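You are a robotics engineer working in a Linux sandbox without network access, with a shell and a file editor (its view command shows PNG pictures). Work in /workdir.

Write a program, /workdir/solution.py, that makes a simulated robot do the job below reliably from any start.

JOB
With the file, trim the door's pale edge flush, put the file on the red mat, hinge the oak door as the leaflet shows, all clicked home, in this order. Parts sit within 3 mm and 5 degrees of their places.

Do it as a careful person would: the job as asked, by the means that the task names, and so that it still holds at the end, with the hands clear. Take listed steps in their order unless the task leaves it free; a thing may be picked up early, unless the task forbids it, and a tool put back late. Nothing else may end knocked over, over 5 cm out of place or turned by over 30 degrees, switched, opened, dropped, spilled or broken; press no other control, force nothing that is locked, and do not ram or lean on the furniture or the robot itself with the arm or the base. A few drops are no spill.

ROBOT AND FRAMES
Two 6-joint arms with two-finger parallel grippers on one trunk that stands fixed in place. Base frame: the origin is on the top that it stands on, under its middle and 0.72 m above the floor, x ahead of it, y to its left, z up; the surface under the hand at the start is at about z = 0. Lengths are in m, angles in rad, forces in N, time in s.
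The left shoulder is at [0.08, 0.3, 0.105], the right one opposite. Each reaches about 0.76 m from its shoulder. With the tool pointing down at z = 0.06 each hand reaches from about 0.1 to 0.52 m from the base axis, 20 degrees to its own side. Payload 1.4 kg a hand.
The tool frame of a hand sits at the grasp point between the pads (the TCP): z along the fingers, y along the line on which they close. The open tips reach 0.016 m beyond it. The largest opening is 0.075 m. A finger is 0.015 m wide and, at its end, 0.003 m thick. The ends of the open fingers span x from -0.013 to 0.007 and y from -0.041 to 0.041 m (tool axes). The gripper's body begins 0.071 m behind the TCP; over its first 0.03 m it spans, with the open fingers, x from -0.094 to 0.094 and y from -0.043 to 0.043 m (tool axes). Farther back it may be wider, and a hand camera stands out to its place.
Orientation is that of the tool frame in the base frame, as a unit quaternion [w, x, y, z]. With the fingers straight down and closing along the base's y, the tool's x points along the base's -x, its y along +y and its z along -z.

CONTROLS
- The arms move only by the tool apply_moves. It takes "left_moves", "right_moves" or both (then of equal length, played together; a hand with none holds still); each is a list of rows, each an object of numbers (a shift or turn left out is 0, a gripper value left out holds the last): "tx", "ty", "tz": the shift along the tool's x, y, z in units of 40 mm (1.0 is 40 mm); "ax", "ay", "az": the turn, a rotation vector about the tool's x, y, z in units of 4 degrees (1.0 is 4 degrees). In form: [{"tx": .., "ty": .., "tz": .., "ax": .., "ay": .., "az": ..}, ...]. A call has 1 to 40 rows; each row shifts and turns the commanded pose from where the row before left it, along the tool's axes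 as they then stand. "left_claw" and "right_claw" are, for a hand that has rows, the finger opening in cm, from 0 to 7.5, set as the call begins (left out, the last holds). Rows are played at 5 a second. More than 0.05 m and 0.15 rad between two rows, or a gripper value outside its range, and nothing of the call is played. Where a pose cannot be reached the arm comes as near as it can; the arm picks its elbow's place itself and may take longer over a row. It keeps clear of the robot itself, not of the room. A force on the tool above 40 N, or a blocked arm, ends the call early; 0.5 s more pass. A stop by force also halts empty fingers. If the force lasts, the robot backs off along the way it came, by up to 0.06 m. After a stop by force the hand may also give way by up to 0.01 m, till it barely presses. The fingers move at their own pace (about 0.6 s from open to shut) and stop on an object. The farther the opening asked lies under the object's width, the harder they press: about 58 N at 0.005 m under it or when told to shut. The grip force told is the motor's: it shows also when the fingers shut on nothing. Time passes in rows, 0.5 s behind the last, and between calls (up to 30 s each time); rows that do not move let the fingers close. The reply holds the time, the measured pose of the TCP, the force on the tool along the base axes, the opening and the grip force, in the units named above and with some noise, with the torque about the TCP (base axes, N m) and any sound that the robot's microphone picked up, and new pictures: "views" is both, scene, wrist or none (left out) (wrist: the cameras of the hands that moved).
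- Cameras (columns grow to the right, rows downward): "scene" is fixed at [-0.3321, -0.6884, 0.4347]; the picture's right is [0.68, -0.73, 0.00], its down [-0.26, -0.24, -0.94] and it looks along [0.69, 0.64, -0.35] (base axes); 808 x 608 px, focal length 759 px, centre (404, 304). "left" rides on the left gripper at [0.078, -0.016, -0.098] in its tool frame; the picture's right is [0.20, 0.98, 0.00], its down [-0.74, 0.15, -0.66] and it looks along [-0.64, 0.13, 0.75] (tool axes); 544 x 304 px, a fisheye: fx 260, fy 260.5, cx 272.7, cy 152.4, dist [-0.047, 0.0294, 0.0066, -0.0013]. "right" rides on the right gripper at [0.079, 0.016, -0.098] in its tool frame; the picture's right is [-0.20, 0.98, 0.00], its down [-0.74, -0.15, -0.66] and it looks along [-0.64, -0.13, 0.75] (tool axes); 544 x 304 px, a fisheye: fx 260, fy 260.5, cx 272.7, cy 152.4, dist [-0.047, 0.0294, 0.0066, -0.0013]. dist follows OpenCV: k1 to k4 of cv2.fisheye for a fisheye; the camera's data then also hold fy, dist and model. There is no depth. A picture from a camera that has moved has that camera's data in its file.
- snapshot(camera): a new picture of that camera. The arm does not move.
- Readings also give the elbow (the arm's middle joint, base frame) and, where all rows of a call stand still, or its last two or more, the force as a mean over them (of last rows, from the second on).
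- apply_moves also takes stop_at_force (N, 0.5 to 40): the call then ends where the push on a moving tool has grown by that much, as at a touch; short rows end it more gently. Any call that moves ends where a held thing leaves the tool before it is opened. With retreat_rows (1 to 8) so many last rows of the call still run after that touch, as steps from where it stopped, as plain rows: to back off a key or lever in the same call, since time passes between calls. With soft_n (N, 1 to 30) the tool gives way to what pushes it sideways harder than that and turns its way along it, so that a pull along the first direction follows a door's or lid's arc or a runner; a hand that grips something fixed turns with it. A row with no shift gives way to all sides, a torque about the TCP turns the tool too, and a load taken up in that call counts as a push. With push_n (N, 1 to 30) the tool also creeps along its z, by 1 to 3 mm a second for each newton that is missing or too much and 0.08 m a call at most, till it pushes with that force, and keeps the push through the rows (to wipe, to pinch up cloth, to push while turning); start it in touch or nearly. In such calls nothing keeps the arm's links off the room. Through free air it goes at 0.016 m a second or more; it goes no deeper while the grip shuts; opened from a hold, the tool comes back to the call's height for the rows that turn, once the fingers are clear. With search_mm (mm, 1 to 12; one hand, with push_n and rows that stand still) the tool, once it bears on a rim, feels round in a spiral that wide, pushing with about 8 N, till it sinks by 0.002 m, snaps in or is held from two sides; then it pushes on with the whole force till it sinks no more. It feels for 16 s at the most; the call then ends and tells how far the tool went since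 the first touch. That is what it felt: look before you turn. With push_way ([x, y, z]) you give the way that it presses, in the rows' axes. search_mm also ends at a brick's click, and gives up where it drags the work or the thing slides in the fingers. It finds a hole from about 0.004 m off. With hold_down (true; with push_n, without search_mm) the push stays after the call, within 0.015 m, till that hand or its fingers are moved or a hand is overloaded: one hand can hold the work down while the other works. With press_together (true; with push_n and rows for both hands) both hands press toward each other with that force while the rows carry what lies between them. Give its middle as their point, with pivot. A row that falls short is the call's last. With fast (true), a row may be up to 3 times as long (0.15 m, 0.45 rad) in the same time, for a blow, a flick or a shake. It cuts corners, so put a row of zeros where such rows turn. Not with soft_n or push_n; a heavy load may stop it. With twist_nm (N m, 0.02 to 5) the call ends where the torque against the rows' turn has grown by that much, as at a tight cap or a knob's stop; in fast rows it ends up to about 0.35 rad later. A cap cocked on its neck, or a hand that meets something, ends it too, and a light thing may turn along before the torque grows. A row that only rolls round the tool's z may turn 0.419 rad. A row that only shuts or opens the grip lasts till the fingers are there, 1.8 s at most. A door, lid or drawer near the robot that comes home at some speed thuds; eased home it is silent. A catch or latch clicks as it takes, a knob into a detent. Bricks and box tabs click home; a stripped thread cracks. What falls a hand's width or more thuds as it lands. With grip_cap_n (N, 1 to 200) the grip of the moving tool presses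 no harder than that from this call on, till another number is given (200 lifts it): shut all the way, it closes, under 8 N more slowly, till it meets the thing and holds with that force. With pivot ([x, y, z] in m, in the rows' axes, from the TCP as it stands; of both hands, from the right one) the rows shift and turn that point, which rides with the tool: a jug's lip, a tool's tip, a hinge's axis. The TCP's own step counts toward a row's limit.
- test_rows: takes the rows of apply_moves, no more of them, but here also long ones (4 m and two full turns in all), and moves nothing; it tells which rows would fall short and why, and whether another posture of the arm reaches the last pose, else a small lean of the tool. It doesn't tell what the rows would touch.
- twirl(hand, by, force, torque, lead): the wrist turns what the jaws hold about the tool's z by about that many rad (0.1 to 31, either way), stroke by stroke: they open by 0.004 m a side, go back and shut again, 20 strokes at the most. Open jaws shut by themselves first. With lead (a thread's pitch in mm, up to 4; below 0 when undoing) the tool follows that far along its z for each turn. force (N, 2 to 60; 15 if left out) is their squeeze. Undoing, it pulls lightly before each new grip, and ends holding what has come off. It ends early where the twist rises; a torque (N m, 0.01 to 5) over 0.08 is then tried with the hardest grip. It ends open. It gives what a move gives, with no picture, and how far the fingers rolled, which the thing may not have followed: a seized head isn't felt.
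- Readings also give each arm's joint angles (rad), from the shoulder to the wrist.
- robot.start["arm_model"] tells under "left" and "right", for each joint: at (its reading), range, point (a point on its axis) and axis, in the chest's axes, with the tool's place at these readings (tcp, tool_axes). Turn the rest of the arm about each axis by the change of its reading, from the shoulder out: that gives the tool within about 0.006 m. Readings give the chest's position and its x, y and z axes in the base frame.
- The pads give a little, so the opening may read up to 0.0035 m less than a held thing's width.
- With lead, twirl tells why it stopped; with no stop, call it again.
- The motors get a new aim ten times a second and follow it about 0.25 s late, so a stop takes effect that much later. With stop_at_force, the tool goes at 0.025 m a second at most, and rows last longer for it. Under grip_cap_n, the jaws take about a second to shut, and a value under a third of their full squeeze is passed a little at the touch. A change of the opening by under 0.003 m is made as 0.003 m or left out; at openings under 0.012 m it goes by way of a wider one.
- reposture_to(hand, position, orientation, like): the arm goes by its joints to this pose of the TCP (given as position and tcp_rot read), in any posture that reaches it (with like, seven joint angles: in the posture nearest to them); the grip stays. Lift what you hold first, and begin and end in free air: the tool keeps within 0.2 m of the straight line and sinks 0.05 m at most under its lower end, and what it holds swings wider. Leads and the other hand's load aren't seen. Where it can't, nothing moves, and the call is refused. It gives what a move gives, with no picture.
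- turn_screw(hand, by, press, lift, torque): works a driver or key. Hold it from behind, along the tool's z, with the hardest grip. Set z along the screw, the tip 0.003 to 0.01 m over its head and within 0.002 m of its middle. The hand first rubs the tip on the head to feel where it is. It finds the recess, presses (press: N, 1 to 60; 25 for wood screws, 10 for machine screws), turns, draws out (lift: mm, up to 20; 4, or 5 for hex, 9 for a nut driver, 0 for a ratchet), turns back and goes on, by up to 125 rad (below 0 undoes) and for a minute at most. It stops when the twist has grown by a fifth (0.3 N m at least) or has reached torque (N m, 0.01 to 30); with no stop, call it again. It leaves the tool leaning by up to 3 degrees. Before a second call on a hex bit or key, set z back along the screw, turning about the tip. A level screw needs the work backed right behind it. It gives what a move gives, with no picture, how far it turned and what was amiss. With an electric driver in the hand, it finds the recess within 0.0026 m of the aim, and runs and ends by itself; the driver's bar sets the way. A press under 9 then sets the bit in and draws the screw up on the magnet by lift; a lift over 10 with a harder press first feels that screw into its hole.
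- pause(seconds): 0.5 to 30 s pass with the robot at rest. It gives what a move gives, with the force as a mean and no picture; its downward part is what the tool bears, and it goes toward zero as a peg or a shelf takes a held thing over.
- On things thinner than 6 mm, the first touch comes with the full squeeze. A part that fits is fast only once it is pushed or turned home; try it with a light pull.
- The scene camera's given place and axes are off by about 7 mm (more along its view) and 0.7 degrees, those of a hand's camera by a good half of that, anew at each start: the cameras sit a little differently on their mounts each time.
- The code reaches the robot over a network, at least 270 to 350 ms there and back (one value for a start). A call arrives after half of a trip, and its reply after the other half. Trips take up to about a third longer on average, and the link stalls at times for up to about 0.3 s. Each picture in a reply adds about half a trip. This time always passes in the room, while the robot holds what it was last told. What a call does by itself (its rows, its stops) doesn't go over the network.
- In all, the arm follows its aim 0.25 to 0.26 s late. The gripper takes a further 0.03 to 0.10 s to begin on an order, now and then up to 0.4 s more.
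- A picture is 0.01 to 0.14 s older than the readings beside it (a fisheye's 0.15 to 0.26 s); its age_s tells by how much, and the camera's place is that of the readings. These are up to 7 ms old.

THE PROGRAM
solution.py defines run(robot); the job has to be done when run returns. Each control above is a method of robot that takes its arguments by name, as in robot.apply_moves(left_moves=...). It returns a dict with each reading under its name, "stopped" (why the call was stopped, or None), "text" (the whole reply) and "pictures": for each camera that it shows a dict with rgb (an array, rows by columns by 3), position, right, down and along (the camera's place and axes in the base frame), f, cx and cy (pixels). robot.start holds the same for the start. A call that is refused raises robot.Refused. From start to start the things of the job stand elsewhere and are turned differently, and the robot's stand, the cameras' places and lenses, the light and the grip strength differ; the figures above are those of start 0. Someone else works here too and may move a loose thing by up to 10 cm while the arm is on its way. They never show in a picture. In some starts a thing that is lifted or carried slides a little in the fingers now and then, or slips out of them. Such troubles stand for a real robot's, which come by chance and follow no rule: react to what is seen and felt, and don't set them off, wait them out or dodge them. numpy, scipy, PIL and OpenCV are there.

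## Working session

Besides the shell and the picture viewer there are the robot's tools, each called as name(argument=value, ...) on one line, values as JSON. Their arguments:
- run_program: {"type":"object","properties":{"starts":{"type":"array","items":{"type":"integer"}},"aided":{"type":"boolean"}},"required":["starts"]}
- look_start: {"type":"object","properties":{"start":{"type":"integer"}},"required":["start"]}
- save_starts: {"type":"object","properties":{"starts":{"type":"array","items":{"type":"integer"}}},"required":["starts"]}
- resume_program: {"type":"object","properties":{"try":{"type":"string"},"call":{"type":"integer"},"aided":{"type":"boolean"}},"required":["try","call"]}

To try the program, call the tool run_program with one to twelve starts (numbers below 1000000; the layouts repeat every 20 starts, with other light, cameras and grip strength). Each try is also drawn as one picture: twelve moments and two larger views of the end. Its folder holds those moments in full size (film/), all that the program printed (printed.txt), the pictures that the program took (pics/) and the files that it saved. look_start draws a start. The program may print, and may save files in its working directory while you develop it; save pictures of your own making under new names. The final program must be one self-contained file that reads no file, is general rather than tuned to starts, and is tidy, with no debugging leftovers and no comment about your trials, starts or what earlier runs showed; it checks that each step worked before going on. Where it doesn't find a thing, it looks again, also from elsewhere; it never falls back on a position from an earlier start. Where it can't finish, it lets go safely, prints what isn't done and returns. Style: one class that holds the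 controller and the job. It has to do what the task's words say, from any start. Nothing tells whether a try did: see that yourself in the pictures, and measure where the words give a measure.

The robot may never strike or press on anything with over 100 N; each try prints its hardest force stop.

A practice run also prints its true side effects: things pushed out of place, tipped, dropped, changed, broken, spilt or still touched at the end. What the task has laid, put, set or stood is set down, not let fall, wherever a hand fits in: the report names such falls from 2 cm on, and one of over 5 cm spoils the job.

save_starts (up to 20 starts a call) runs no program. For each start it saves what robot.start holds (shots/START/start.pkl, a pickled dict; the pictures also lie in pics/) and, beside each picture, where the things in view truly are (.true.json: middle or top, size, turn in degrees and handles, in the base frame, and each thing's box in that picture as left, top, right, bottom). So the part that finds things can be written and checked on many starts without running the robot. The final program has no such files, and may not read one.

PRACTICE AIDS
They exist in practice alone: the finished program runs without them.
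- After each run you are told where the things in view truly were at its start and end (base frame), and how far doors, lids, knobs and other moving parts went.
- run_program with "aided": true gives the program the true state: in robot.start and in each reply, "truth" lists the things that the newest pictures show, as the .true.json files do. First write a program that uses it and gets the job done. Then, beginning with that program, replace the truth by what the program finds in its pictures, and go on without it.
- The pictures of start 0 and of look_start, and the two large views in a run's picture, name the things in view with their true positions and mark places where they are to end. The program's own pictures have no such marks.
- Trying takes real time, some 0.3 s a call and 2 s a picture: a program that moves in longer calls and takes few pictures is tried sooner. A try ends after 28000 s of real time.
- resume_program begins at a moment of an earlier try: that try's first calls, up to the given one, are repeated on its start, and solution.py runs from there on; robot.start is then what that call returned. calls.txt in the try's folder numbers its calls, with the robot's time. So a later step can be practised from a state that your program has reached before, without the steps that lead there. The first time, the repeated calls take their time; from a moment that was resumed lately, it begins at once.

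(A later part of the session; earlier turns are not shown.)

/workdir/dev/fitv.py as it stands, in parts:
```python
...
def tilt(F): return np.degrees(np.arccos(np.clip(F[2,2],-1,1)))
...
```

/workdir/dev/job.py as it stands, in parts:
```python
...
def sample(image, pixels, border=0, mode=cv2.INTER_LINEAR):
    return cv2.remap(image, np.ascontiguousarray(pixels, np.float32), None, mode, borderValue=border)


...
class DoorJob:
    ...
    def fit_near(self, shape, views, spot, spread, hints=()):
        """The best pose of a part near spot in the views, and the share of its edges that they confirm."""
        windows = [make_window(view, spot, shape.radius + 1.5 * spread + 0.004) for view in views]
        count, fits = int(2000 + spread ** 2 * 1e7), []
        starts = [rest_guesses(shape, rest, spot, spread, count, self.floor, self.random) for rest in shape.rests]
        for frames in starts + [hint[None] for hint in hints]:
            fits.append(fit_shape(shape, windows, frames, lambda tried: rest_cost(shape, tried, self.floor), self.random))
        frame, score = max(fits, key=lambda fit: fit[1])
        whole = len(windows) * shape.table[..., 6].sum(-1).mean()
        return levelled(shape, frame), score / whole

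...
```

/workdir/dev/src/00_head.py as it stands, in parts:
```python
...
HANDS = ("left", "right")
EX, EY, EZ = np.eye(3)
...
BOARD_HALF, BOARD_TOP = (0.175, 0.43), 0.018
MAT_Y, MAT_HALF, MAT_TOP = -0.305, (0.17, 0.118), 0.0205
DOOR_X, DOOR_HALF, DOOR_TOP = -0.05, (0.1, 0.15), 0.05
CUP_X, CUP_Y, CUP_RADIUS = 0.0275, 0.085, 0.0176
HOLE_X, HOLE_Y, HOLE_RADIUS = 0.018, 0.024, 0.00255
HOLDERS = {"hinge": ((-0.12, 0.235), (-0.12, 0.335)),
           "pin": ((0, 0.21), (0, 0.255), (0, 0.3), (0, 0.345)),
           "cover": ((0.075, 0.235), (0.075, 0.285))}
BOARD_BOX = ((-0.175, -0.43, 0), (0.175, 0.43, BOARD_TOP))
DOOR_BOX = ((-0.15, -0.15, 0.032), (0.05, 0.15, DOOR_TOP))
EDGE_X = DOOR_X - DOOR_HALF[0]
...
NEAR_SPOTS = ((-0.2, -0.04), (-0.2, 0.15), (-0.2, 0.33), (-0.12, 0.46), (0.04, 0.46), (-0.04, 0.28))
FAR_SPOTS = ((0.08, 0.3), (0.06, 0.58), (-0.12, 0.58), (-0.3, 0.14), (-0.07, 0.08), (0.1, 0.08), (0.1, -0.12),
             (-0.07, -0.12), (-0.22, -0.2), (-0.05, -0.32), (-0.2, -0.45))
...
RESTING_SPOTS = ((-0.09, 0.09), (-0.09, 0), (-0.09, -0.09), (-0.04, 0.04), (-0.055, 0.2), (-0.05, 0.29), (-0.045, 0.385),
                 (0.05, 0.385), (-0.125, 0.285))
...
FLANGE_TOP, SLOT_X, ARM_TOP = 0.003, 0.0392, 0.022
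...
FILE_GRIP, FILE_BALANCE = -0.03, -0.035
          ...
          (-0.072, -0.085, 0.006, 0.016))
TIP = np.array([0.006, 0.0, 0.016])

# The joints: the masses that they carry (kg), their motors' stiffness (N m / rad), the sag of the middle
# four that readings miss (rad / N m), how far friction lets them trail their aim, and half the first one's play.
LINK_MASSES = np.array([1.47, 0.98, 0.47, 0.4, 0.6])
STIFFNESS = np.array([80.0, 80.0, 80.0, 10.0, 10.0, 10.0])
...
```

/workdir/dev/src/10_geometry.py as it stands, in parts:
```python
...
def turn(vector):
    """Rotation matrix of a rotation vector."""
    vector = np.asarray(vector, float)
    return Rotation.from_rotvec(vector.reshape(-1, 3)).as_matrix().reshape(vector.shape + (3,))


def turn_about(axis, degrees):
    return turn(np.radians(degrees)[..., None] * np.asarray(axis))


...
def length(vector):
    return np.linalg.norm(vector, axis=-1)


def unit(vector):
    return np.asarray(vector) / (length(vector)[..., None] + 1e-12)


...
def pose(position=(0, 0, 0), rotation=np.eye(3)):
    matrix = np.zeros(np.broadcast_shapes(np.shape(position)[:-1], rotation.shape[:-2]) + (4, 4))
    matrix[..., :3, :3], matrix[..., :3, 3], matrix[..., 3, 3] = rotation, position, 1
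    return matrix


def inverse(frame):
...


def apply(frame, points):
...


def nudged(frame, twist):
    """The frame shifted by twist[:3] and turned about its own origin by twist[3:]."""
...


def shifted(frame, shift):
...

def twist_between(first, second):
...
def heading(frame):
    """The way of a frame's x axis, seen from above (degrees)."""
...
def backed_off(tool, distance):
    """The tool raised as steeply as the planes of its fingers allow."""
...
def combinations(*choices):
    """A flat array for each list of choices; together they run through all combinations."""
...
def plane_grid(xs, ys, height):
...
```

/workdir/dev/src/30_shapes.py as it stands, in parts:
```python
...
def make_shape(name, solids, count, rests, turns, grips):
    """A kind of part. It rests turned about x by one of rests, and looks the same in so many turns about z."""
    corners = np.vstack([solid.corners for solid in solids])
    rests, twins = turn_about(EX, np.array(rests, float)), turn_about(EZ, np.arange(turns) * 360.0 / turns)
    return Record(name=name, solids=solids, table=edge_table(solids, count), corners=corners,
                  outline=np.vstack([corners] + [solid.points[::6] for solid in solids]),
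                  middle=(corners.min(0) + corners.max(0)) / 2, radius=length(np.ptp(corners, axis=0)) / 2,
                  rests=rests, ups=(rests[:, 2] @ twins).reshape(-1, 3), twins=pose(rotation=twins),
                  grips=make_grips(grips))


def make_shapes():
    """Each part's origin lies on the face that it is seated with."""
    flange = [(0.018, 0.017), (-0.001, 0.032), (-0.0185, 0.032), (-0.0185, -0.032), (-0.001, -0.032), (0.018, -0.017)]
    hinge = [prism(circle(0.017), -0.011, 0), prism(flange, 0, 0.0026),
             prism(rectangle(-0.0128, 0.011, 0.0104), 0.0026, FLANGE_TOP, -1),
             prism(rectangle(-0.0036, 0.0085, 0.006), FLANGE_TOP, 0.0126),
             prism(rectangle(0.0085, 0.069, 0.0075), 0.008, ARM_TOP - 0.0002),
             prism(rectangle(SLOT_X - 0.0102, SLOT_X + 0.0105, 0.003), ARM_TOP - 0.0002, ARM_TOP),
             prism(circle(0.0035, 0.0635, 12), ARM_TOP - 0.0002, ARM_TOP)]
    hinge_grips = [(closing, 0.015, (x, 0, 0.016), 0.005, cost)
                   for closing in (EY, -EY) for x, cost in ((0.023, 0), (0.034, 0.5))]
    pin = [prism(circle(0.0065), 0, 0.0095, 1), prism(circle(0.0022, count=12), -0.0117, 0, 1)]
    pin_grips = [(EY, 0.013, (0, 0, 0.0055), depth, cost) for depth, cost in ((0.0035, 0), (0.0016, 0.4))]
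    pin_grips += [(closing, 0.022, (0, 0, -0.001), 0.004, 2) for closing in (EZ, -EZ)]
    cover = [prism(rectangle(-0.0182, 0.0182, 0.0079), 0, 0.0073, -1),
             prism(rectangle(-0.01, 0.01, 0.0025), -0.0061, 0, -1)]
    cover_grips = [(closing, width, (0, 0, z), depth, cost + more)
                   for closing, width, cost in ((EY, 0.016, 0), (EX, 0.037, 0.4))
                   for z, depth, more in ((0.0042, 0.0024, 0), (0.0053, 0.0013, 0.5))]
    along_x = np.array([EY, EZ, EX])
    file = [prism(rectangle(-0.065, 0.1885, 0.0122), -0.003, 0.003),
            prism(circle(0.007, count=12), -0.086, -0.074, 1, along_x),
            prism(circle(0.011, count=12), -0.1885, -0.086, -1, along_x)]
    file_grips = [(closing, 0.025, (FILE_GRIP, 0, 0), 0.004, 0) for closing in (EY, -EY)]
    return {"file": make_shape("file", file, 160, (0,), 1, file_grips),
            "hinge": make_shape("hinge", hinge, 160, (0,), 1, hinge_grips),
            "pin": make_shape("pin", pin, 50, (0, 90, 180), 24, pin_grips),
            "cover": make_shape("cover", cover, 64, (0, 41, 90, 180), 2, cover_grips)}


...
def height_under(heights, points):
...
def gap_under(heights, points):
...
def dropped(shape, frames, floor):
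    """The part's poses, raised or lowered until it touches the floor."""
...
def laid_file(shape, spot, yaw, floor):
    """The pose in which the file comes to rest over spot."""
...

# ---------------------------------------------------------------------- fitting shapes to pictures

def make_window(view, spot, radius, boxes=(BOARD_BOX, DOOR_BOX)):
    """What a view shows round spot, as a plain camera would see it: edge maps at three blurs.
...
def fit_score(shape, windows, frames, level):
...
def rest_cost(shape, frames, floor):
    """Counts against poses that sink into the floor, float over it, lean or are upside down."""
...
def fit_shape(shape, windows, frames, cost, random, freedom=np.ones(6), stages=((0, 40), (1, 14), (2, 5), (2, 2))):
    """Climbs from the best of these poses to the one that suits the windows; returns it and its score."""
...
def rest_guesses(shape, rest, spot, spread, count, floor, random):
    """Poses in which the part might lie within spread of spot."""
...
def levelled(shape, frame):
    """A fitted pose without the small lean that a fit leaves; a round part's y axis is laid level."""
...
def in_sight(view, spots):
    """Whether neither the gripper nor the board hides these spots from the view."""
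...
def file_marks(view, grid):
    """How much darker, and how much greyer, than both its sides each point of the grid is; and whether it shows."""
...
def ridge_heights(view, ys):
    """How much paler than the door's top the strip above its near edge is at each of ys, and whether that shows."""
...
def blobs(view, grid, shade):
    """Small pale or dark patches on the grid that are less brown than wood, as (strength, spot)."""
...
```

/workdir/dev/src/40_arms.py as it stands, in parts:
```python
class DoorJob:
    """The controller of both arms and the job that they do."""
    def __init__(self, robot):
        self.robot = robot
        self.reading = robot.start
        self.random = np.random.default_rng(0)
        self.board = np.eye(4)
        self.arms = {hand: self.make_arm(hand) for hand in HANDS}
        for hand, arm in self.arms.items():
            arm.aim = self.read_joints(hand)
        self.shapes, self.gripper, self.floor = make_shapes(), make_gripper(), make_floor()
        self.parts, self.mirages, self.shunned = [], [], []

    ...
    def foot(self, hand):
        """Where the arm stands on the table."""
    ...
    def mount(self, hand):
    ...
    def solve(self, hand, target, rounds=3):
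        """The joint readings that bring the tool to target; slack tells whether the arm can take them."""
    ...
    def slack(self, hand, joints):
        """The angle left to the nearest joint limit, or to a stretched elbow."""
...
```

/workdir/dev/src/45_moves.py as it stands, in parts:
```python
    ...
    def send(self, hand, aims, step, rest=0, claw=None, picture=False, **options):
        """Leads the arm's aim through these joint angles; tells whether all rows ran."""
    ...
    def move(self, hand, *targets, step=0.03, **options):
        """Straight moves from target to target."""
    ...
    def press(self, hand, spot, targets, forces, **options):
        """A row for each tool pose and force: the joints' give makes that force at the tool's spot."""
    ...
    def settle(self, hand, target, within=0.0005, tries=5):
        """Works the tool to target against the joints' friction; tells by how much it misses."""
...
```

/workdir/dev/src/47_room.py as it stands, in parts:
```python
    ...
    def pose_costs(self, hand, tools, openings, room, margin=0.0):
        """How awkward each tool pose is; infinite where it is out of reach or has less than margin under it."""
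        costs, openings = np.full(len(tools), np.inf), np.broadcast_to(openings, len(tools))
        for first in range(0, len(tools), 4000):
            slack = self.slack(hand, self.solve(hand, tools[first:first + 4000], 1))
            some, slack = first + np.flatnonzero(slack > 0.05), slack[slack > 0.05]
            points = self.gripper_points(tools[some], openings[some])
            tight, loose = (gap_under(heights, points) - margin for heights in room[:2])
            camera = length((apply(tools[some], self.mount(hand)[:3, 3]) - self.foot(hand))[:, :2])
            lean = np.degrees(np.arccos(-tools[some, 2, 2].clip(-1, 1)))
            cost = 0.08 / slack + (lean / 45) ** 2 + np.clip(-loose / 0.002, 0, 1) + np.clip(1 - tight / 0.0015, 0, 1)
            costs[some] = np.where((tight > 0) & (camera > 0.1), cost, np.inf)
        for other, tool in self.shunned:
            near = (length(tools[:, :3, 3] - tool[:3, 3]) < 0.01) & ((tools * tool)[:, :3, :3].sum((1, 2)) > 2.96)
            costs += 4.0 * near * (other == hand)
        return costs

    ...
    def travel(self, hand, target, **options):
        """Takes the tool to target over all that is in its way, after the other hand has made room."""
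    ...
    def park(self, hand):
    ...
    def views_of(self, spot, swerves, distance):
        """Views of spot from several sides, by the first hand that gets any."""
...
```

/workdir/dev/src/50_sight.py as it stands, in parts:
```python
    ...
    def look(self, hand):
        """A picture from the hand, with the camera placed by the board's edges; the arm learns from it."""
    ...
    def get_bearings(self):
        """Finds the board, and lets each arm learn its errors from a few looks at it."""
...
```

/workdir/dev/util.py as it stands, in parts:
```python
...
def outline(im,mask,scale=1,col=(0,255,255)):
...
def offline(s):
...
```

```bash
cd /workdir/dev/src; cat > 60_parts.py <<'E'
    # ------------------------------------------------------------------ finding things

    def table_grid(self, height):
        """Points 2 mm apart, at that height over table, board and door."""
        grid = plane_grid(np.arange(-0.4, 0.22, 0.002), np.arange(-0.6, 0.7, 0.002), 0.0)
        grid[..., 2] = cv2.morphologyEx(height_under(self.floor, grid), cv2.MORPH_CLOSE, np.ones((23, 23))) + height
        return grid

    def fit_near(self, shape, views, spot, spread, hints=()):
        """The best pose of a part near spot in the views, and the share of its edges that they confirm."""
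        windows = [make_window(view, spot, shape.radius + 1.5 * spread + 0.004) for view in views]
        count, fits = int(2000 + spread ** 2 * 1e7), []
        starts = [rest_guesses(shape, rest, spot, spread, count, self.floor, self.random) for rest in shape.rests]
        for frames in starts + [hint[None] for hint in hints]:
            fits.append(fit_shape(shape, windows, frames, lambda tried: rest_cost(shape, tried, self.floor), self.random))
        frame, score = max(fits, key=lambda fit: fit[1])
        return levelled(shape, frame), score / len(windows) / shape.table[..., 6].sum(-1).mean()

    def fit_again(self, shape, view, frame, freedom, spread, boxes=(BOARD_BOX, DOOR_BOX)):
        """Like fit_near, for one view of a part that can have moved only a little, in the ways that freedom allows."""
        window = make_window(view, apply(frame, shape.middle), shape.radius + 3 * spread, boxes)
        scale, middle = np.repeat([1, 1 / (shape.radius + 0.006)], 3) * spread, frame @ pose(shape.middle)
        whole = shape.table[..., 6].sum(-1).mean()

        def cost(tried):
            off = length(twist_between(middle, tried @ pose(shape.middle)) / scale)
            return 0.06 * whole * np.sqrt(off ** 2 + 0.03)

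        twists = self.random.normal(size=(1500, 6)) * scale * freedom * self.random.random((1500, 1)) * 1.5
        best, _ = fit_shape(shape, [window], nudged(middle, twists) @ pose(-shape.middle), cost, self.random, freedom)
        return best, fit_score(shape, [window], best[None], 2)[0] / whole

    def fit_file(self, views):
        """The file's pose, by its black handle and grey blade, and how well they show."""
        grid = self.table_grid(0.008)
        marks = sum(file_marks(view, grid) for view in views)
        marks = cv2.GaussianBlur(marks[..., :2] / np.maximum(marks[..., 2:], 1), (0, 0), 1.5)
        along = np.arange(-0.184, 0.1, 0.012)
        wanted = np.c_[np.select([along < -0.09, along < -0.04], [1, -0.5], 0), 0.7 * (along > -0.07)]
        handles = grid[::2, ::2][marks[::2, ::2, 0] > 0.35]
        if not len(handles):
            return None, 0
        tried = np.c_[handles[self.random.integers(len(handles), size=30000), :2], self.random.uniform(0, 2 * np.pi, 30000)]
        for scatter in (0.006, 0.003, 0.0015, 0.0007):
            ways = np.c_[np.cos(tried[:, 2]), np.sin(tried[:, 2])]
            points = tried[:, None, :2] + (along[:, None] + 0.135) * ways[:, None]
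            scores = (sample(marks, (points - grid[0, 0, :2])[..., ::-1] / 0.002) * wanted).sum((1, 2))
            best = tried[np.argsort(-scores)[:30]]
            tried = np.repeat(best, 60, 0) + self.random.normal(size=(1800, 3)) * scatter * (1, 1, 6)
        x, y, yaw = best[:10].mean(0) if np.ptp(best[:10, 2]) < 0.1 else best[0]
        spot = (x + 0.135 * np.cos(yaw), y + 0.135 * np.sin(yaw), 0)
        return laid_file(self.shapes["file"], spot, np.degrees(yaw), self.floor), scores.max() / wanted.clip(0).sum()

    def known(self, name):
        return [part for part in self.parts if part.shape.name == name]

    def missing(self, name):
        return len(self.known(name)) < (1 if name == "file" else len(HOLDERS[name]))

    def forget(self, part):
        self.parts = [other for other in self.parts if other is not part]

    def is_free(self, spot, margin, without=None):
        """Whether spot lies clear of the known things, the robot's own feet and the leaflets."""
        taken = any(length(apply(part.pose, solid.points) - spot).min() < margin
                    for part in self.parts if part is not without for solid in part.shape.solids)
        on_plate = any((np.abs(spot - self.foot(hand))[:2] < (0.045, 0.108)).all() for hand in HANDS)
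        return not (taken or on_plate or spot[0] > 0.17 or length(apply(self.board, spot)[:2]) < 0.07)

    def candidates(self, shape, views):
        """Poses in which the views may show such a part, the likeliest first."""
        if shape.name == "file":
            frame, share = self.fit_file(views)
            return [frame] if share > 0.2 else []
        grid, spread = self.table_grid(0.012), 0.028 if shape.name == "hinge" else 0.011
        patches = [patch for view in views for patch in blobs(view, grid, 1 if shape.name == "pin" else -1)]
        homes = [pose((*middle, BOARD_TOP)) for middle in HOLDERS[shape.name]]
        spots = [(apply(frame, shape.middle), 0.002, [frame]) for frame in homes]
        for _, spot in sorted(patches, key=lambda patch: -patch[0]):
            if all(length(spot - other) > spread for other, _, hints in spots if not hints) and self.is_free(spot, 0.011):
                spots.append((spot, spread, []))
        fits = []
        for spot, reach, hints in spots[:16]:
            near = sorted(((length(view.frame[:3, 3] - spot), i) for i, view in enumerate(views)
                           if in_sight(view, spot + 0.003 * EZ)))
            near = [views[i] for distance, i in near[:3] if distance < 1.35 * near[0][0]]
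            if near and not any(length(apply(frame, shape.middle) - spot) < shape.radius for share, frame in fits if share > 0.2):
                frame, share = self.fit_near(shape, near, spot, reach, hints)
                if share > 0 and not hints:
                    frame, share = self.fit_near(shape, near, apply(frame, shape.middle), 0.008, [frame])
                fits.append((share, frame))
        return [frame for share, frame in sorted(fits, key=lambda fit: -fit[0]) if share > 0.09]

    def examine(self, part):
        """Settles a loose thing's pose by close views from two sides; tells whether it is there."""
        shape, spot = part.shape, apply(part.pose, part.shape.middle)
        if shape.name == "file":
            views = self.views_of(apply(part.pose, -0.09 * EX), (-20, 20), 0.27)
            frame, share = self.fit_file(views) if views else (None, 0)
        else:
            views = self.views_of(spot, (-45, 45), 0.18)
            frame, share = self.fit_near(shape, views, spot, 0.008, [part.pose]) if views else (None, 0)
        self.note("examine", part, frame, share)
        part.sharp = share > 0.2 and (shape.name == "file" or self.is_free(apply(frame, shape.middle), 0.005, part))
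        if part.sharp:
            part.pose = frame
        return part.sharp

    def search(self, names, spots, swerves):
        """Looks at spots, and adds those of the missing things that show there."""
        if not any(map(self.missing, names)):
            return
        spots = [np.r_[spot[:2], height_under(self.floor, np.array(spot)) + 0.01] for spot in spots]
        views = [view for spot in spots for view in self.views_of(spot, swerves, 0.25)]
        for name in filter(self.missing, names if views else ()):
            shape, tried = self.shapes[name], []
            for frame in self.candidates(shape, views):
                spot = apply(frame, shape.middle)
                if self.missing(name) and self.is_free(spot, 0.006) and all(length(spot - other) > 0.008 for other in tried):
                    part = Record(shape=shape, pose=frame, sharp=False, seated=False, in_hand=None)
                    self.parts.append(part)
                    tried.append(spot)
                    if not self.examine(part):
                        self.forget(part)

    def find(self, names, spot=None):
        """Looks for what is missing: round spot, where such things are kept, and then all over."""
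        if spot is not None:
            self.search(names, [spot], (-50, 0, 50))
        self.search(names, [(-0.05, MAT_Y)] if names == ["file"] else NEAR_SPOTS, (0,))
        for swerve in (35, -35):
            self.search(names, NEAR_SPOTS[::-1], (swerve,))
            self.search(names, FAR_SPOTS, (-swerve / 2,))

    def find_again(self, part, spot):
        self.forget(part)
        self.find([part.shape.name], spot)

    def note(self, *a):
        pass

E
cat > 70_handling.py <<'E'
    # ------------------------------------------------------------------ choosing grips

    def grip_costs(self, hand, shape, frames, room):
        """The cost of each grip on each pose of a part, and that pose's twin which gives it."""
        frames, grips = frames[:, None] @ shape.twins, shape.grips
        closing, along = (frames[..., 2, :3] @ grips.frames[:, :3, axis].T for axis in (1, 2))
        state, twin, grip = np.nonzero((along < -0.62) & (np.abs(closing) < 0.36))
        costs = np.full(along.shape, np.inf)
        costs[state, twin, grip] = self.pose_costs(hand, frames[state, twin] @ grips.frames[grip],
                                                   grips.widths[grip] + FINGER_ROOM, room)
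        costs += 3 * np.abs(closing)
        return costs.min(1), costs.argmin(1)

    def resting_poses(self, part):
        """Poses in which a part can be left for a new grip, and what each one costs."""
        shape, frames, costs = part.shape, [], []
        spots = [(CUP_X, CUP_Y), (CUP_X, -CUP_Y)] if shape.name == "hinge" else RESTING_SPOTS
        for x, y in spots if shape.name != "file" else ():
            if self.is_free(np.array([x, y, height_under(self.floor, np.array([x, y])) + 0.01]), 0.025, part):
                for rest, cost in zip(shape.rests, shape.rest_costs):
                    yaws = np.arange(0.0, 360 / (len(shape.twins) if abs(rest[2, 2]) > 0.99 else 1), 15)
                    frames += list(dropped(shape, pose((x, y, 0), turn_about(EZ, yaws) @ rest), self.floor))
                    costs += [cost] * len(yaws)
        return frames, costs

    def plan(self, part, seat, resting=True):
        """The next stage of a part's cheapest way to seat: by which hand and grip, from which twin, to where."""
        shape, room = part.shape, self.room(part)
        frames, extra = self.resting_poses(part) if resting else ([], [])
        frames, extra = np.array([part.pose, seat] + frames), np.array([np.inf, 0] + extra)
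        costs, twins = map(np.array, zip(*(self.grip_costs(hand, shape, frames, room) for hand in HANDS)))
        left = np.where(extra == 0, 0, np.inf)
        for _ in range(4):
            onward = costs + (left + extra)[:, None]
            whole = costs + onward.min(1, keepdims=True) + shape.grips.costs
            left = np.where(extra == 0, 0, whole.min((0, 2)))
        side, grip = np.unravel_index(whole[:, 0].argmin(), whole[:, 0].shape)
        state = onward[side, :, grip].argmin()
        return Record(cost=left[0], hand=HANDS[side], grip=grip, twin=shape.twins[twins[side, 0, grip]],
                      target=frames[state] @ shape.twins[twins[side, state, grip]], final=state == 1)

    def best_plan(self, part, seat):
        direct = self.plan(part, seat, False)
        return direct if direct.cost < 4 else self.plan(part, seat)

    # ------------------------------------------------------------------ taking and leaving things

    def pick(self, hand, part, grip):
        """Takes a thing by that grip and lifts it; tells whether it is in the hand."""
        shape, arm = part.shape, self.arms[hand]
        frame, width = shape.grips.frames[grip], shape.grips.widths[grip]
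        opening, tool = width + (0.025 if shape.name == "file" else FINGER_ROOM), part.pose @ frame
        if not self.travel(hand, backed_off(tool, 0.03), claw=opening, picture=True):
            self.shunned.append((hand, tool))
            return False
        found, share = self.fit_again(shape, self.look(hand), part.pose, np.array([1, 1, 0, 0, 0, len(shape.twins) < 3]), 0.002)
        self.note("hover", part, found, share)
        part.sharp = False
        if share < 0.08:
            return False
        part.pose = found if len(shape.twins) < 3 else pose(found[:3, 3], part.pose[:3, :3])
        tool = part.pose @ frame
        if self.move(hand, backed_off(tool, 0.012), backed_off(tool, 0.001), step=0.012, rest=1):
            self.settle(hand, tool, 0.0007, 3)
            self.send(hand, [], 1, rest=5, claw=0)
            part.width, part.grip = width, inverse(frame)
            slip = twist_between(part.grip, inverse(self.tool(hand)) @ part.pose)
            arm.held, part.in_hand = part, nudged(part.grip, slip * IN_FINGERS)
            self.note("shut", part, hand, tool)
            if self.holds(hand) and self.opening(hand) < width + 0.002:
                self.move(hand, shifted(self.tool(hand), 0.022 * EZ), step=0.01, rest=1)
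                return self.holds(hand)
        self.shunned.append((hand, tool))
        self.let_go(hand, opening)
        return False

    def holds(self, hand):
        part = self.arms[hand].held
        return part is not None and self.opening(hand) > part.width - 0.0055

    def held_pose(self, hand):
        return self.tool(hand) @ self.arms[hand].held.in_hand

    def let_go(self, hand, opening):
        """Eases the hand, opens it and takes it up and away."""
        arm = self.arms[hand]
        self.press(hand, TIP, self.tool(hand), np.zeros(3), rest=2)
        if self.holds(hand):
            arm.held.pose = self.held_pose(hand)
        if arm.held is not None:
            arm.held.in_hand, arm.held = None, None
        self.send(hand, [], 1, rest=5, claw=opening)
        tool = self.tool(hand)
        self.move(hand, backed_off(tool, 0.012), backed_off(tool, 0.03), step=0.008)

    def check_grip(self, hand):
        """Looks where the held thing sits in the fingers, and where the hand is."""
        part, view = self.arms[hand].held, self.look(hand)
        close = Record(**dict(vars(view), frame=self.mount(hand)))
        found, share = self.fit_again(part.shape, close, part.in_hand, IN_FINGERS, 0.002, ())
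        self.note("in hand", part, found, share)
        if share > 0.1:
            part.in_hand = found
        return view

    def hover(self, hand, frame):
        """Brings the held thing to frame, checked by a look; returns the last view, or None if it cannot."""
        part, view = self.arms[hand].held, None
        for go in (self.travel, self.move, self.move):
            options = dict(picture=True) if go == self.travel else dict(picture=True, rest=2)
            if not go(hand, frame @ inverse(part.in_hand), **options) or not self.holds(hand):
                return None
            view = self.check_grip(hand)
            if length(self.held_pose(hand)[:3, 3] - frame[:3, 3]) < 0.003:
                break
        return view

    def bear(self, hand, frame, forces, **options):
        """Presses with the held thing's lowest point, which is meant to be as in frame."""
        part = self.arms[hand].held
        lowest = part.in_hand[:3, 3] + part.in_hand[:3, 2] * part.shape.corners[:, 2].min() * (frame[2, 2] > 0.9)
        return self.press(hand, lowest, frame @ inverse(part.in_hand), forces, **options) and self.holds(hand)

    def put_down(self, hand, frame):
        """Sets the held thing down on level ground; tells whether it got there."""
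        part = self.arms[hand].held
        if self.hover(hand, shifted(frame, 0.012 * EZ)) is None:
            return False
        if not self.move(hand, shifted(frame, 0.001 * EZ) @ inverse(part.in_hand), step=0.005):
            return False
        self.bear(hand, frame, np.outer((2, 3.5), -EZ), rest=2)
        self.let_go(hand, part.width + FINGER_ROOM + 0.004)
        return True

    # ------------------------------------------------------------------ putting parts into their holes

    def shake(self, hand, frame, way, rows, swing, sweep):
        """Rubs the held part over frame, quickly along way and slowly across it; returns where it then is."""
        k = np.arange(rows + 1)
        quick = swing * (-1) ** (k // 2) * np.minimum(1, np.minimum((k + 1) / 3, (rows - k) / 5))
        slow, down = sweep * np.sin(2 * np.pi * k / rows), np.interp(k, (rows - 6, rows), (4.5, 7))
        self.bear(hand, frame, np.c_[quick, slow, down] @ np.array([way, np.cross(EZ, way), -EZ]), rest=1)
        self.note("shake", hand, frame)
        return self.held_pose(hand)[:3, 3] - frame[:3, 3]

    def seek_hole(self, hand, mouth, way):
        """Feels for the hole with the held part, whose pose at the hole's mouth is given; tells whether it sank in."""
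        part, lead = self.arms[hand].held, np.zeros(3)
        if not self.move(hand, shifted(mouth, -0.001 * EZ) @ inverse(part.in_hand)):
            return False
        for rows, swing, sweep in ((10, 1.8, 0), (38, 2.2, 0.9), (38, 2.6, 1.3)):
            miss = self.shake(hand, shifted(mouth, lead), way, rows, swing, sweep) + lead
            if miss[2] < -0.002 or not self.holds(hand):
                return self.holds(hand)
            lead = lead - np.clip(miss, -0.003, 0.003) * (1, 1, 0)
        return False

    def withdraw(self, hand):
        k = np.arange(11)
        frames = shifted(self.held_pose(hand), np.outer(k, 0.0015 * EZ))
        part, forces = self.arms[hand].held, np.c_[0.7 * (-1) ** k, 0.7 * (-1) ** (k // 2), 2 + 0 * k] * (k < 8)[:, None]
        self.press(hand, part.in_hand[:3, 3], frames @ inverse(part.in_hand), forces)

    def clicked(self):
        heard = " ".join(line for line in self.reading["text"].splitlines() if "heard" in line)
        return "snap" in heard or "click" in heard

    def push_home(self, hand, seat):
        """Pushes the held part down ever harder; tells whether it clicked."""
        for force in (9, 13, 17, 21, 25):
            frame = pose(self.held_pose(hand)[:3, 3], seat[:3, :3])
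            if self.clicked() or not self.bear(hand, frame, np.outer((force - 2, force), -EZ), rest=3):
                break
            self.note("push", hand, seat, force)
        return self.clicked()

    def insert(self, hand, seat):
        """Puts the held part into its hole and home; tells whether it sits."""
        part = self.arms[hand].held
        name, depth = part.shape.name, -part.shape.corners[:, 2].min()
        cup = np.array([CUP_X, np.sign(seat[1, 3]) * CUP_Y, seat[2, 3]])
        way = EX if name == "hinge" else unit(seat[:3, 3] - cup)
        for attempt in range(3):
            mouth = shifted(seat, np.r_[self.random.normal(size=2) * 0.0006 * attempt, depth])
            view = self.hover(hand, shifted(mouth, 0.007 * EZ))
            if view is None:
                return False
            if name == "pin":
                mouth = shifted(mouth, (turn_about(EZ, self.hinge_yaw(view, cup[1])) - np.eye(3)) @ (seat[:3, 3] - cup))
            if self.seek_hole(hand, mouth, way):
                level = max(self.held_pose(hand)[2, 3] - seat[2, 3], 0) if name != "hinge" else 0
                left = self.shake(hand, shifted(seat, level * EZ), way, 20, 1.2, 1.2)[2] + level
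                if left < 0.002 if name == "hinge" else self.push_home(hand, seat):
                    self.let_go(hand, part.width + FINGER_ROOM)
                    part.pose = seat
                    return True
            if not self.holds(hand):
                return False
            self.withdraw(hand)
        return False

    def hinge_yaw(self, view, y):
        """How far the hinge in the cup at y is turned (degrees)."""
        shape, yaws, cup = self.shapes["hinge"], np.arange(-20, 20.1, 0.5), np.array([CUP_X, y, DOOR_TOP])
        windows, frames = [make_window(view, cup + shape.middle, shape.radius + 0.01)], pose(cup, turn_about(EZ, yaws))
        scores = sum(fit_score(shape, windows, frames, level) for level in (1, 2)) - 2 * np.abs(yaws)
        self.note("yaw", y, yaws[scores.argmax()], scores.max())
        return yaws[scores.argmax()]

E
cat > 80_job.py <<'E'
    # ------------------------------------------------------------------ the job

    def put_aside(self, hand):
        """Leaves what the hand holds on the nearest free place; looks for it if it has slipped out."""
        part, spot = self.arms[hand].held, self.tool(hand)[:3, 3]
        if part is None:
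            return
        frames = np.array([part.pose] + self.resting_poses(part)[0])
        costs = self.pose_costs(hand, frames @ inverse(part.in_hand), part.width + FINGER_ROOM, self.room())
        costs += 10 * length(frames[:, :3, 3] - spot) + 2 * length(twist_between(self.held_pose(hand), frames)[:, 3:])
        for frame in frames[np.argsort(costs)[:3]]:
            if self.holds(hand) and self.leave(hand, frame):
                return
        spot = self.tool(hand)[:3, 3]
        self.let_go(hand, 0.06)
        self.find_again(part, spot)

    def leave(self, hand, frame):
        in_cup = self.arms[hand].held.shape.name == "hinge" and frame[2, 3] > DOOR_TOP - 0.003
        return self.insert(hand, frame) if in_cup else self.put_down(hand, frame)

    def advance(self, part, seat):
        """Takes a loose thing one stage on its way to seat, and leaves the hand empty; tells whether it is there."""
        if not part.sharp and not self.examine(part):
            self.find_again(part, part.pose[:3, 3])
            return False
        plan = self.best_plan(part, seat)
        self.note("plan", part, plan)
        if not np.isfinite(plan.cost):
            part.sharp = False
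            return False
        part.pose = part.pose @ plan.twin
        done = self.pick(plan.hand, part, plan.grip)
        if done and plan.final and part.shape.name != "file":
            part.seated = done = self.insert(plan.hand, plan.target)
        elif done:
            done = self.leave(plan.hand, plan.target)
        self.put_aside(plan.hand)
        return done and plan.final

    def fill(self, name, seat):
        """Gets a part of that name into seat; tells whether one sits there."""
        part = None
        for _ in range(14):
            loose = [other for other in self.known(name) if not other.seated]
            if not loose:
                self.find([name])
                loose = [other for other in self.known(name) if not other.seated]
                if not loose:
                    return False
            if not any(other is part for other in loose):
                part = min(loose, key=lambda other: self.plan(other, seat, False).cost)
            if self.advance(part, seat):
                return True
        return False

    def hinge_door(self):
        """Fits hinges, pins and covers in the leaflet's order; returns what could not be fitted."""
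        for name, offsets in (("hinge", [(0, 0, 0)]),
                              ("pin", [(HOLE_X - CUP_X, y, FLANGE_TOP) for y in (-HOLE_Y, HOLE_Y)]),
                              ("cover", [(SLOT_X, 0, ARM_TOP)])):
            seats = [pose(np.add((CUP_X, y, DOOR_TOP), offset)) for y in (-CUP_Y, CUP_Y) for offset in offsets]
            if not all([self.fill(name, seat) for seat in seats]):
                return f"not every {name} is fitted, and the steps after that are left"
        return None

    def proud_places(self):
        """Where along the door's edge the pale band still stands over the top, or could not be seen."""
        ys = np.arange(-0.144, 0.145, 0.002)
        ridges, distances = np.ones(len(ys)), np.full(len(ys), 0.26)
        for y, swerve in ((-0.1, -15), (0, -20), (0.1, -20), (-0.1, 15), (0, 15), (0.1, 15)):
            if (distances[np.abs(ys - y) < 0.05] >= 0.26).any():
                for view in self.views_of(np.array([EDGE_X, y, DOOR_TOP]), (swerve,), 0.19):
                    ridge, seen = ridge_heights(view, ys)
                    distance = length(np.stack(np.broadcast_arrays(EDGE_X, ys, DOOR_TOP), 1) - view.frame[:3, 3])
                    nearer = seen & (distance < distances)
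                    ridges[nearer], distances[nearer] = ridge[nearer], distance[nearer]
        self.note("ridges", ridges)
        return ys[np.convolve(ridges > 0.045, np.ones(9), "same") >= 7]

    def stroke_costs(self, in_hand, ends, room):
        """For strokes between the ends at each of several yaws: their cost, and the file's poses at the ends."""
        yaws, ys = combinations(np.arange(0.0, 76, 5), ends)
        frames = filing_pose(ys, yaws)
        costs = self.pose_costs("right", frames @ inverse(in_hand), 0.025, room) + np.abs(yaws - 50) / 80
        handle = self.shapes["file"].outline[self.shapes["file"].outline[:, 0] < FILE_GRIP - 0.02]
        costs[gap_under(room[2], apply(frames, handle)) < 0.002] = np.inf
        return costs.reshape(-1, len(ends)).sum(1), frames.reshape(-1, len(ends), 4, 4)

    def filing_grip(self, file, stretches):
        """The grip, from the handle's side, that suits both the file as it lies and the strokes; None if none does."""
        grips, room = file.shape.grips, self.room(file)
        costs = self.grip_costs("right", file.shape, file.pose[None], room)[0][0]
        usable = np.flatnonzero(np.isfinite(costs) & (grips.frames[:, 0, 0] < 0) & (grips.frames[:, 0, 2] > 0.25))
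        totals = [costs[grip] + sum(min(self.stroke_costs(inverse(grips.frames[grip]), ends, room)[0].min(), 50)
                                    for ends in stretches) + 30 * abs(grips.frames[grip, 0, 2] - 0.42) for grip in usable]
        return usable[np.argmin(totals)] if totals else None

    def file_stretch(self, ends):
        """Draws the held file to and fro over a stretch of the edge."""
        file = self.arms["right"].held
        costs, frames = self.stroke_costs(file.in_hand, ends, self.room())
        first, last = frames[costs.argmin()]
        self.note("stretch", ends, heading(first), costs.min())
        if not np.isfinite(costs.min()) or self.hover("right", shifted(first, 0.015 * EZ)) is None:
            return
        shares = np.tile((0, 1 / 3, 2 / 3, 1, 1, 1, 2 / 3, 1 / 3, 0, 0), 4)
        drags = np.tile((1, 1, 1, 1, 0.7, -1, -1, -1, -1, -0.7), 4)
        frames = shifted(first, np.outer(shares, last[:3, 3] - first[:3, 3]))
        contact = apply(file.in_hand @ inverse(first), np.array([EDGE_X, ends[0], DOOR_TOP]))
        self.move("right", first @ inverse(file.in_hand), step=0.008)
        for _ in range(2):
            if not self.holds("right") or not self.press("right", contact, frames @ inverse(file.in_hand),
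                                                         np.outer(drags, 3.5 * EY) - 6.5 * EZ):
                break
            self.note("stroked", first)
        if self.holds("right"):
            self.move("right", shifted(self.tool("right"), 0.012 * EZ), step=0.01)

    def trim_edge(self):
        """Files the edge flush and leaves the file on the mat; returns what is not done."""
        bounds = np.linspace(-DOOR_HALF[1], DOOR_HALF[1], 7)
        stretches = [(first - 0.006, min(last + 0.006, DOOR_HALF[1] - 0.009)) for first, last in zip(bounds, bounds[1:])]
        rest, todo = laid_file(self.shapes["file"], (0, MAT_Y, 0), 30.0, self.floor), stretches
        for _ in range(9):
            self.find(["file"])
            if self.missing("file"):
                return "the file was not found"
            file = self.known("file")[0]
            if not file.sharp and not self.examine(file):
                self.find_again(file, file.pose[:3, 3])
                continue
            on_mat = (np.abs(twist_between(rest, file.pose)) < (0.02, 0.02, 0.004, 0.2, 0.05, 0.2)).all()
            if on_mat and not todo:
                return None
            grip = self.filing_grip(file, todo) if todo else None
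            if grip is None:
                self.advance(file, rest)
                continue
            picked = self.pick("right", file, grip)
            for ends in todo if picked else ():
                if self.holds("right"):
                    self.file_stretch(ends)
            if self.holds("right"):
                self.put_down("right", rest)
            self.put_aside("right")
            if picked:
                places = self.proud_places()
                todo = [ends for ends in stretches if ((places > ends[0] + 0.004) & (places < ends[1] - 0.004)).any()]
        return "the edge is not flush all along" if todo else "the file is not on the mat"

    def do_job(self):
        """Returns what is not done, or None."""
        if not self.get_bearings():
            return "the job board was not found"
        self.search(list(HOLDERS), NEAR_SPOTS, (0,))
        trouble = self.trim_edge()
        if trouble:
            return trouble + ", so the door is not hinged"
        self.find(list(HOLDERS))
        return self.hinge_door()

    def run(self):
        try:
            trouble = self.do_job()
        except self.robot.Refused as refusal:
            trouble = f"the robot refused a move ({refusal})"
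        for hand in sorted(HANDS, key=lambda hand: self.arms[hand].parked):
            self.put_aside(hand)
            if self.arms[hand].sighted:
                self.park(hand)
        print(f"Not done: {trouble}." if trouble else "The edge is flush, the file is on the mat and the door is hinged.")


def run(robot):
    DoorJob(robot).run()
E
python - <<'E'
def sub(f,a,b,n=1):
    s=open(f).read(); assert s.count(a)>=1,(f,a); open(f,'w').write(s.replace(a,b,n))
sub('00_head.py','''TIP = np.array([0.006, 0.0, 0.016])
''','''TIP = np.array([0.006, 0.0, 0.016])

# How much wider than a part the fingers open, and the ways in which a held part can shift and turn.
FINGER_ROOM, IN_FINGERS = 0.009, np.array([1, 0, 1, 0, 1, 0])
''')
sub('30_shapes.py','''    """A kind of part. It rests turned about x by one of rests, and looks the same in so many turns about z."""
    corners = np.vstack([solid.corners for solid in solids])
    rests, twins = turn_about(EX, np.array(rests, float)), turn_about(EZ, np.arange(turns) * 360.0 / turns)
''','''    """A kind of thing, which looks the same in so many turns about z.

    The keys of rests are the angles about x in which it can lie, the values the cost of leaving it so on its way.
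    """
    corners, costs = np.vstack([solid.corners for solid in solids]), list(rests.values())
    rests, twins = turn_about(EX, np.array(list(rests), float)), turn_about(EZ, np.arange(turns) * 360.0 / turns)
''')
sub('30_shapes.py','rests=rests, ups=','rests=rests, rest_costs=costs, ups=')
sub('30_shapes.py','file, 160, (0,), 1','file, 160, {0: 2}, 1')
sub('30_shapes.py','hinge, 160, (0,), 1','hinge, 160, {0: 2}, 1')
sub('30_shapes.py','(0, 90, 180), 24','{0: 2, 90: 2, 180: 2}, 24')
sub('30_shapes.py','(0, 41, 90, 180), 2','{0: 2, 41: 5, 90: 2, 180: 2}, 2')
sub('30_shapes.py','''# ---------------------------------------------------------------------- fitting shapes''','''def filing_pose(y, yaw):
    """The file with its tip a little raised, touching the door's edge at y just beyond the fingers."""
    ahead = 0.006 + (0.004 + 0.003 * np.sin(np.radians(yaw))) / np.cos(np.radians(yaw))
    contact = np.stack(np.broadcast_arrays(FILE_GRIP + ahead, -0.0125, -0.003), -1)
    edge = np.stack(np.broadcast_arrays(EDGE_X, y, DOOR_TOP), -1)
    return pose(edge, turn_about(EZ, yaw) @ turn_about(EY, -3.5)) @ pose(-contact)


# ---------------------------------------------------------------------- fitting shapes''')
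sub('40_arms.py','self.parts, self.mirages, self.shunned = [], [], []','self.parts, self.shunned = [], []')
sub('47_room.py','''            slack = self.slack(hand, self.solve(hand, tools[first:first + 4000], 1))
''','''            slack = np.minimum(*(self.slack(hand, self.solve(hand, shifted(tools[first:first + 4000], lift * EZ), 1)) + lift
                                 for lift in (0, 0.035)))
''')
E
cd ..; sh build.sh; cat > t22.py <<'E'
from ds import *
import time,sys
from fitv import tilt
# planner on fitted poses
def tp(T):
    z=T[:3,2]; return 'yaw %.0f pitch %.0f side %.0f'%(np.degrees(np.arctan2(-T[0,1],T[1,1])),np.degrees(np.arcsin(-T[2,0])),np.degrees(np.arcsin(T[2,1])))
SEATS={'hinge':[pose((CUP_X,y,.05)) for y in(-CUP_Y,CUP_Y)],'pin':[pose((HOLE_X,y+d,.053)) for y in(-CUP_Y,CUP_Y) for d in(-HOLE_Y,HOLE_Y)],'cover':[pose((CUP_X+SLOT_X,y,.072)) for y in(-CUP_Y,CUP_Y)]}
def P(j,n,F,seated=False): return Record(shape=j.shapes[n],pose=F,sharp=True,seated=seated,in_hand=None)
def show(j,part,seat):
    old=part.pose
    for k in range(4):
        t=time.time(); p=j.best_plan(part,seat); G=part.shape.grips.frames[p.grip]
        print('   ',part.shape.name,(part.pose[:3,3]*1e3).round(),'c %.1f'%p.cost,p.hand,'grip',p.grip//90,tp(part.pose@p.twin@G),'->',(p.target[:3,3]*1e3).round(),'tilt %.0f hd %.0f'%(tilt(p.target),heading(p.target)),tp(p.target@G),'%.1fs'%(time.time()-t))
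        if p.final or not np.isfinite(p.cost): break
        part.pose=p.target
    part.pose=old
if __name__=='__main__':
  for s in (8,12,0,10):
    j=offline(s); print(s,j.board[:2,3])
    j.parts=[P(j,n,pose((*m,BOARD_TOP))) for n in HOLDERS for m in HOLDERS[n]]
    for n in HOLDERS:
        for part,seat in zip(j.known(n),SEATS[n]):
            show(j,part,seat); part.pose=seat
    j.parts=[]; F=P(j,'file',laid_file(j.shapes['file'],(0,MAT_Y,0),30.,j.floor))
    st=[(a-.006,min(a+.056,.141)) for a in np.arange(-.15,.14,.05)]
    g=j.filing_grip(F,st); G=F.shape.grips.frames[g]; print('file',F.pose[:3,3]*1e3,tp(G),[(5*c.argmin(),round(c.min(),1)) for c in [j.stroke_costs(inverse(G),e,j.room())[0] for e in st]])
E
export OMP_NUM_THREADS=1 OPENBLAS_NUM_THREADS=1; python t22.py
```

```text
8 [ 0.37 -0.07]
    hinge [-120.  235.   18.] c 1.3 right grip 0 yaw -0 pitch 28 side 0 -> [ 28. -85.  50.] tilt 0 hd 0 yaw -0 pitch 28 side 0 0.1s
    hinge [-120.  335.   18.] c 0.7 left grip 0 yaw -0 pitch 16 side 0 -> [28. 85. 50.] tilt 0 hd 0 yaw -0 pitch 16 side 0 0.1s
    pin [  0. 210.  18.] c 1.3 right grip 1 yaw 60 pitch 24 side 0 -> [  18. -109.   53.] tilt 0 hd 15 yaw 15 pitch 24 side 0 0.1s
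    pin [  0. 255.  18.] c 1.5 left grip 1 yaw -45 pitch 28 side 0 -> [ 18. -61.  53.] tilt 0 hd -60 yaw -60 pitch 28 side 0 0.1s
    pin [  0. 300.  18.] c 0.7 left grip 0 yaw 90 pitch -8 side 0 -> [18. 61. 53.] tilt 0 hd -150 yaw -150 pitch -8 side 0 0.1s
    pin [  0. 345.  18.] c 0.6 left grip 0 yaw -105 pitch -8 side 0 -> [ 18. 109.  53.] tilt 0 hd 75 yaw 75 pitch -8 side 0 0.1s
    cover [ 75. 235.  18.] c 3.2 left grip 0 yaw -0 pitch 4 side 0 -> [-55. 200.  24.] tilt 0 hd -120 yaw -120 pitch 4 side 0 2.9s
    cover [-55. 200.  24.] c 0.7 right grip 0 yaw 60 pitch 16 side 0 -> [ 67. -85.  72.] tilt 0 hd 0 yaw -0 pitch 16 side 0 0.1s
    cover [ 75. 285.  18.] c 1.3 left grip 1 yaw -0 pitch 20 side 0 -> [67. 85. 72.] tilt 0 hd 0 yaw -0 pitch 20 side 0 0.1s
file [   0.   -305.     29.25] yaw -0 pitch 24 side 0 [(np.int64(0), np.float64(inf)), (np.int64(15), np.float64(1.9)), (np.int64(35), np.float64(1.4)), (np.int64(50), np.float64(1.0)), (np.int64(50), np.float64(0.9)), (np.int64(50), np.float64(0.9))]
12 [ 0.37 -0.02]
    hinge [-120.  235.   18.] c 1.8 left grip 0 yaw -0 pitch 36 side 0 -> [ 28. -85.  50.] tilt 0 hd 0 yaw -0 pitch 36 side 0 0.1s
    hinge [-120.  335.   18.] c 0.6 left grip 0 yaw -0 pitch 12 side 0 -> [28. 85. 50.] tilt 0 hd 0 yaw -0 pitch 12 side 0 0.1s
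    pin [  0. 210.  18.] c 1.5 left grip 1 yaw 15 pitch 28 side 0 -> [  18. -109.   53.] tilt 0 hd -60 yaw -60 pitch 28 side 0 0.1s
    pin [  0. 255.  18.] c 1.1 left grip 1 yaw -15 pitch 20 side 0 -> [ 18. -61.  53.] tilt 0 hd -45 yaw -45 pitch 20 side 0 0.1s
    pin [  0. 300.  18.] c 0.5 left grip 0 yaw -105 pitch -4 side 0 -> [18. 61. 53.] tilt 0 hd -150 yaw -150 pitch -4 side 0 0.1s
    pin [  0. 345.  18.] c 0.5 left grip 0 yaw 105 pitch -4 side 0 -> [ 18. 109.  53.] tilt 0 hd 75 yaw 75 pitch -4 side 0 0.1s
    cover [ 75. 235.  18.] c 2.8 left grip 1 yaw -0 pitch 40 side 0 -> [ 67. -85.  72.] tilt 0 hd 0 yaw -0 pitch 40 side 0 0.1s
    cover [ 75. 285.  18.] c 1.2 left grip 1 yaw -0 pitch 16 side 0 -> [67. 85. 72.] tilt 0 hd 0 yaw -0 pitch 16 side 0 0.1s
file [   0.   -305.     29.25] yaw -0 pitch 24 side 0 [(np.int64(15), np.float64(1.9)), (np.int64(35), np.float64(1.4)), (np.int64(50), np.float64(1.0)), (np.int64(50), np.float64(0.9)), (np.int64(50), np.float64(0.9)), (np.int64(50), np.float64(0.9))]
0 [ 0.32 -0.02]
    hinge [-120.  235.   18.] c 3.3 left grip 0 yaw -0 pitch 0 side 0 -> [28. 85. 50.] tilt 0 hd 60 yaw 60 pitch 0 side 0 0.3s
    hinge [28. 85. 50.] c 0.7 right grip 0 yaw 60 pitch 20 side 0 -> [ 28. -85.  50.] tilt 0 hd 0 yaw -0 pitch 20 side 0 0.1s
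    hinge [-120.  335.   18.] c 3.4 left grip 0 yaw -0 pitch -12 side 0 -> [28. 85. 50.] tilt 0 hd -150 yaw -150 pitch -12 side 0 0.2s
    hinge [28. 85. 50.] c 0.7 left grip 0 yaw -150 pitch 8 side 0 -> [28. 85. 50.] tilt 0 hd 0 yaw -0 pitch 8 side 0 0.1s
    pin [  0. 210.  18.] c 1.2 left grip 1 yaw -60 pitch 24 side 0 -> [  18. -109.   53.] tilt 0 hd -60 yaw -60 pitch 24 side 0 0.1s
    pin [  0. 255.  18.] c 0.8 left grip 0 yaw 90 pitch -8 side 0 -> [ 18. -61.  53.] tilt 0 hd 60 yaw 60 pitch -8 side 0 0.1s
    pin [  0. 300.  18.] c 0.5 left grip 0 yaw -105 pitch -4 side 0 -> [18. 61. 53.] tilt 0 hd -150 yaw -150 pitch -4 side 0 0.1s
    pin [  0. 345.  18.] c 0.4 left grip 0 yaw -0 pitch 4 side 0 -> [ 18. 109.  53.] tilt 0 hd -30 yaw -30 pitch 4 side 0 0.1s
    cover [ 75. 235.  18.] c 2.1 left grip 1 yaw -0 pitch 32 side 0 -> [ 67. -85.  72.] tilt 0 hd 0 yaw -0 pitch 32 side 0 0.1s
    cover [ 75. 285.  18.] c 0.9 left grip 0 yaw -0 pitch 8 side 0 -> [67. 85. 72.] tilt 0 hd 0 yaw -0 pitch 8 side 0 0.1s
file [   0.   -305.     29.25] yaw -0 pitch 24 side 0 [(np.int64(10), np.float64(2.1)), (np.int64(35), np.float64(1.4)), (np.int64(50), np.float64(1.0)), (np.int64(55), np.float64(1.1)), (np.int64(65), np.float64(1.3)), (np.int64(65), np.float64(1.3))]
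10 [0.37 0.13]
    hinge [-120.  235.   18.] c 0.6 left grip 0 yaw -0 pitch 16 side 0 -> [ 28. -85.  50.] tilt 0 hd 0 yaw -0 pitch 16 side 0 0.1s
    hinge [-120.  335.   18.] c 0.4 left grip 0 yaw -0 pitch 8 side 0 -> [28. 85. 50.] tilt 0 hd 0 yaw -0 pitch 8 side 0 0.1s
    pin [  0. 210.  18.] c 0.6 left grip 0 yaw 105 pitch -8 side 0 -> [  18. -109.   53.] tilt 0 hd -150 yaw -150 pitch -8 side 0 0.1s
    pin [  0. 255.  18.] c 0.5 left grip 0 yaw -75 pitch -4 side 0 -> [ 18. -61.  53.] tilt 0 hd 75 yaw 75 pitch -4 side 0 0.1s
    pin [  0. 300.  18.] c 0.4 left grip 0 yaw 15 pitch 4 side 0 -> [18. 61. 53.] tilt 0 hd -60 yaw -60 pitch 4 side 0 0.1s
    pin [  0. 345.  18.] c 0.4 left grip 0 yaw 30 pitch 4 side 0 -> [ 18. 109.  53.] tilt 0 hd -30 yaw -30 pitch 4 side 0 0.1s
    cover [ 75. 235.  18.] c 1.2 left grip 1 yaw -0 pitch 16 side 0 -> [ 67. -85.  72.] tilt 0 hd 0 yaw -0 pitch 16 side 0 0.1s
    cover [ 75. 285.  18.] c 0.8 left grip 0 yaw -0 pitch 8 side 0 -> [67. 85. 72.] tilt 0 hd 0 yaw -0 pitch 8 side 0 0.1s
file [   0.   -305.     29.25] yaw -0 pitch 28 side 0 [(np.int64(50), np.float64(1.2)), (np.int64(50), np.float64(1.2)), (np.int64(50), np.float64(1.2)), (np.int64(50), np.float64(1.2)), (np.int64(50), np.float64(1.3)), (np.int64(65), np.float64(2.0))]
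```

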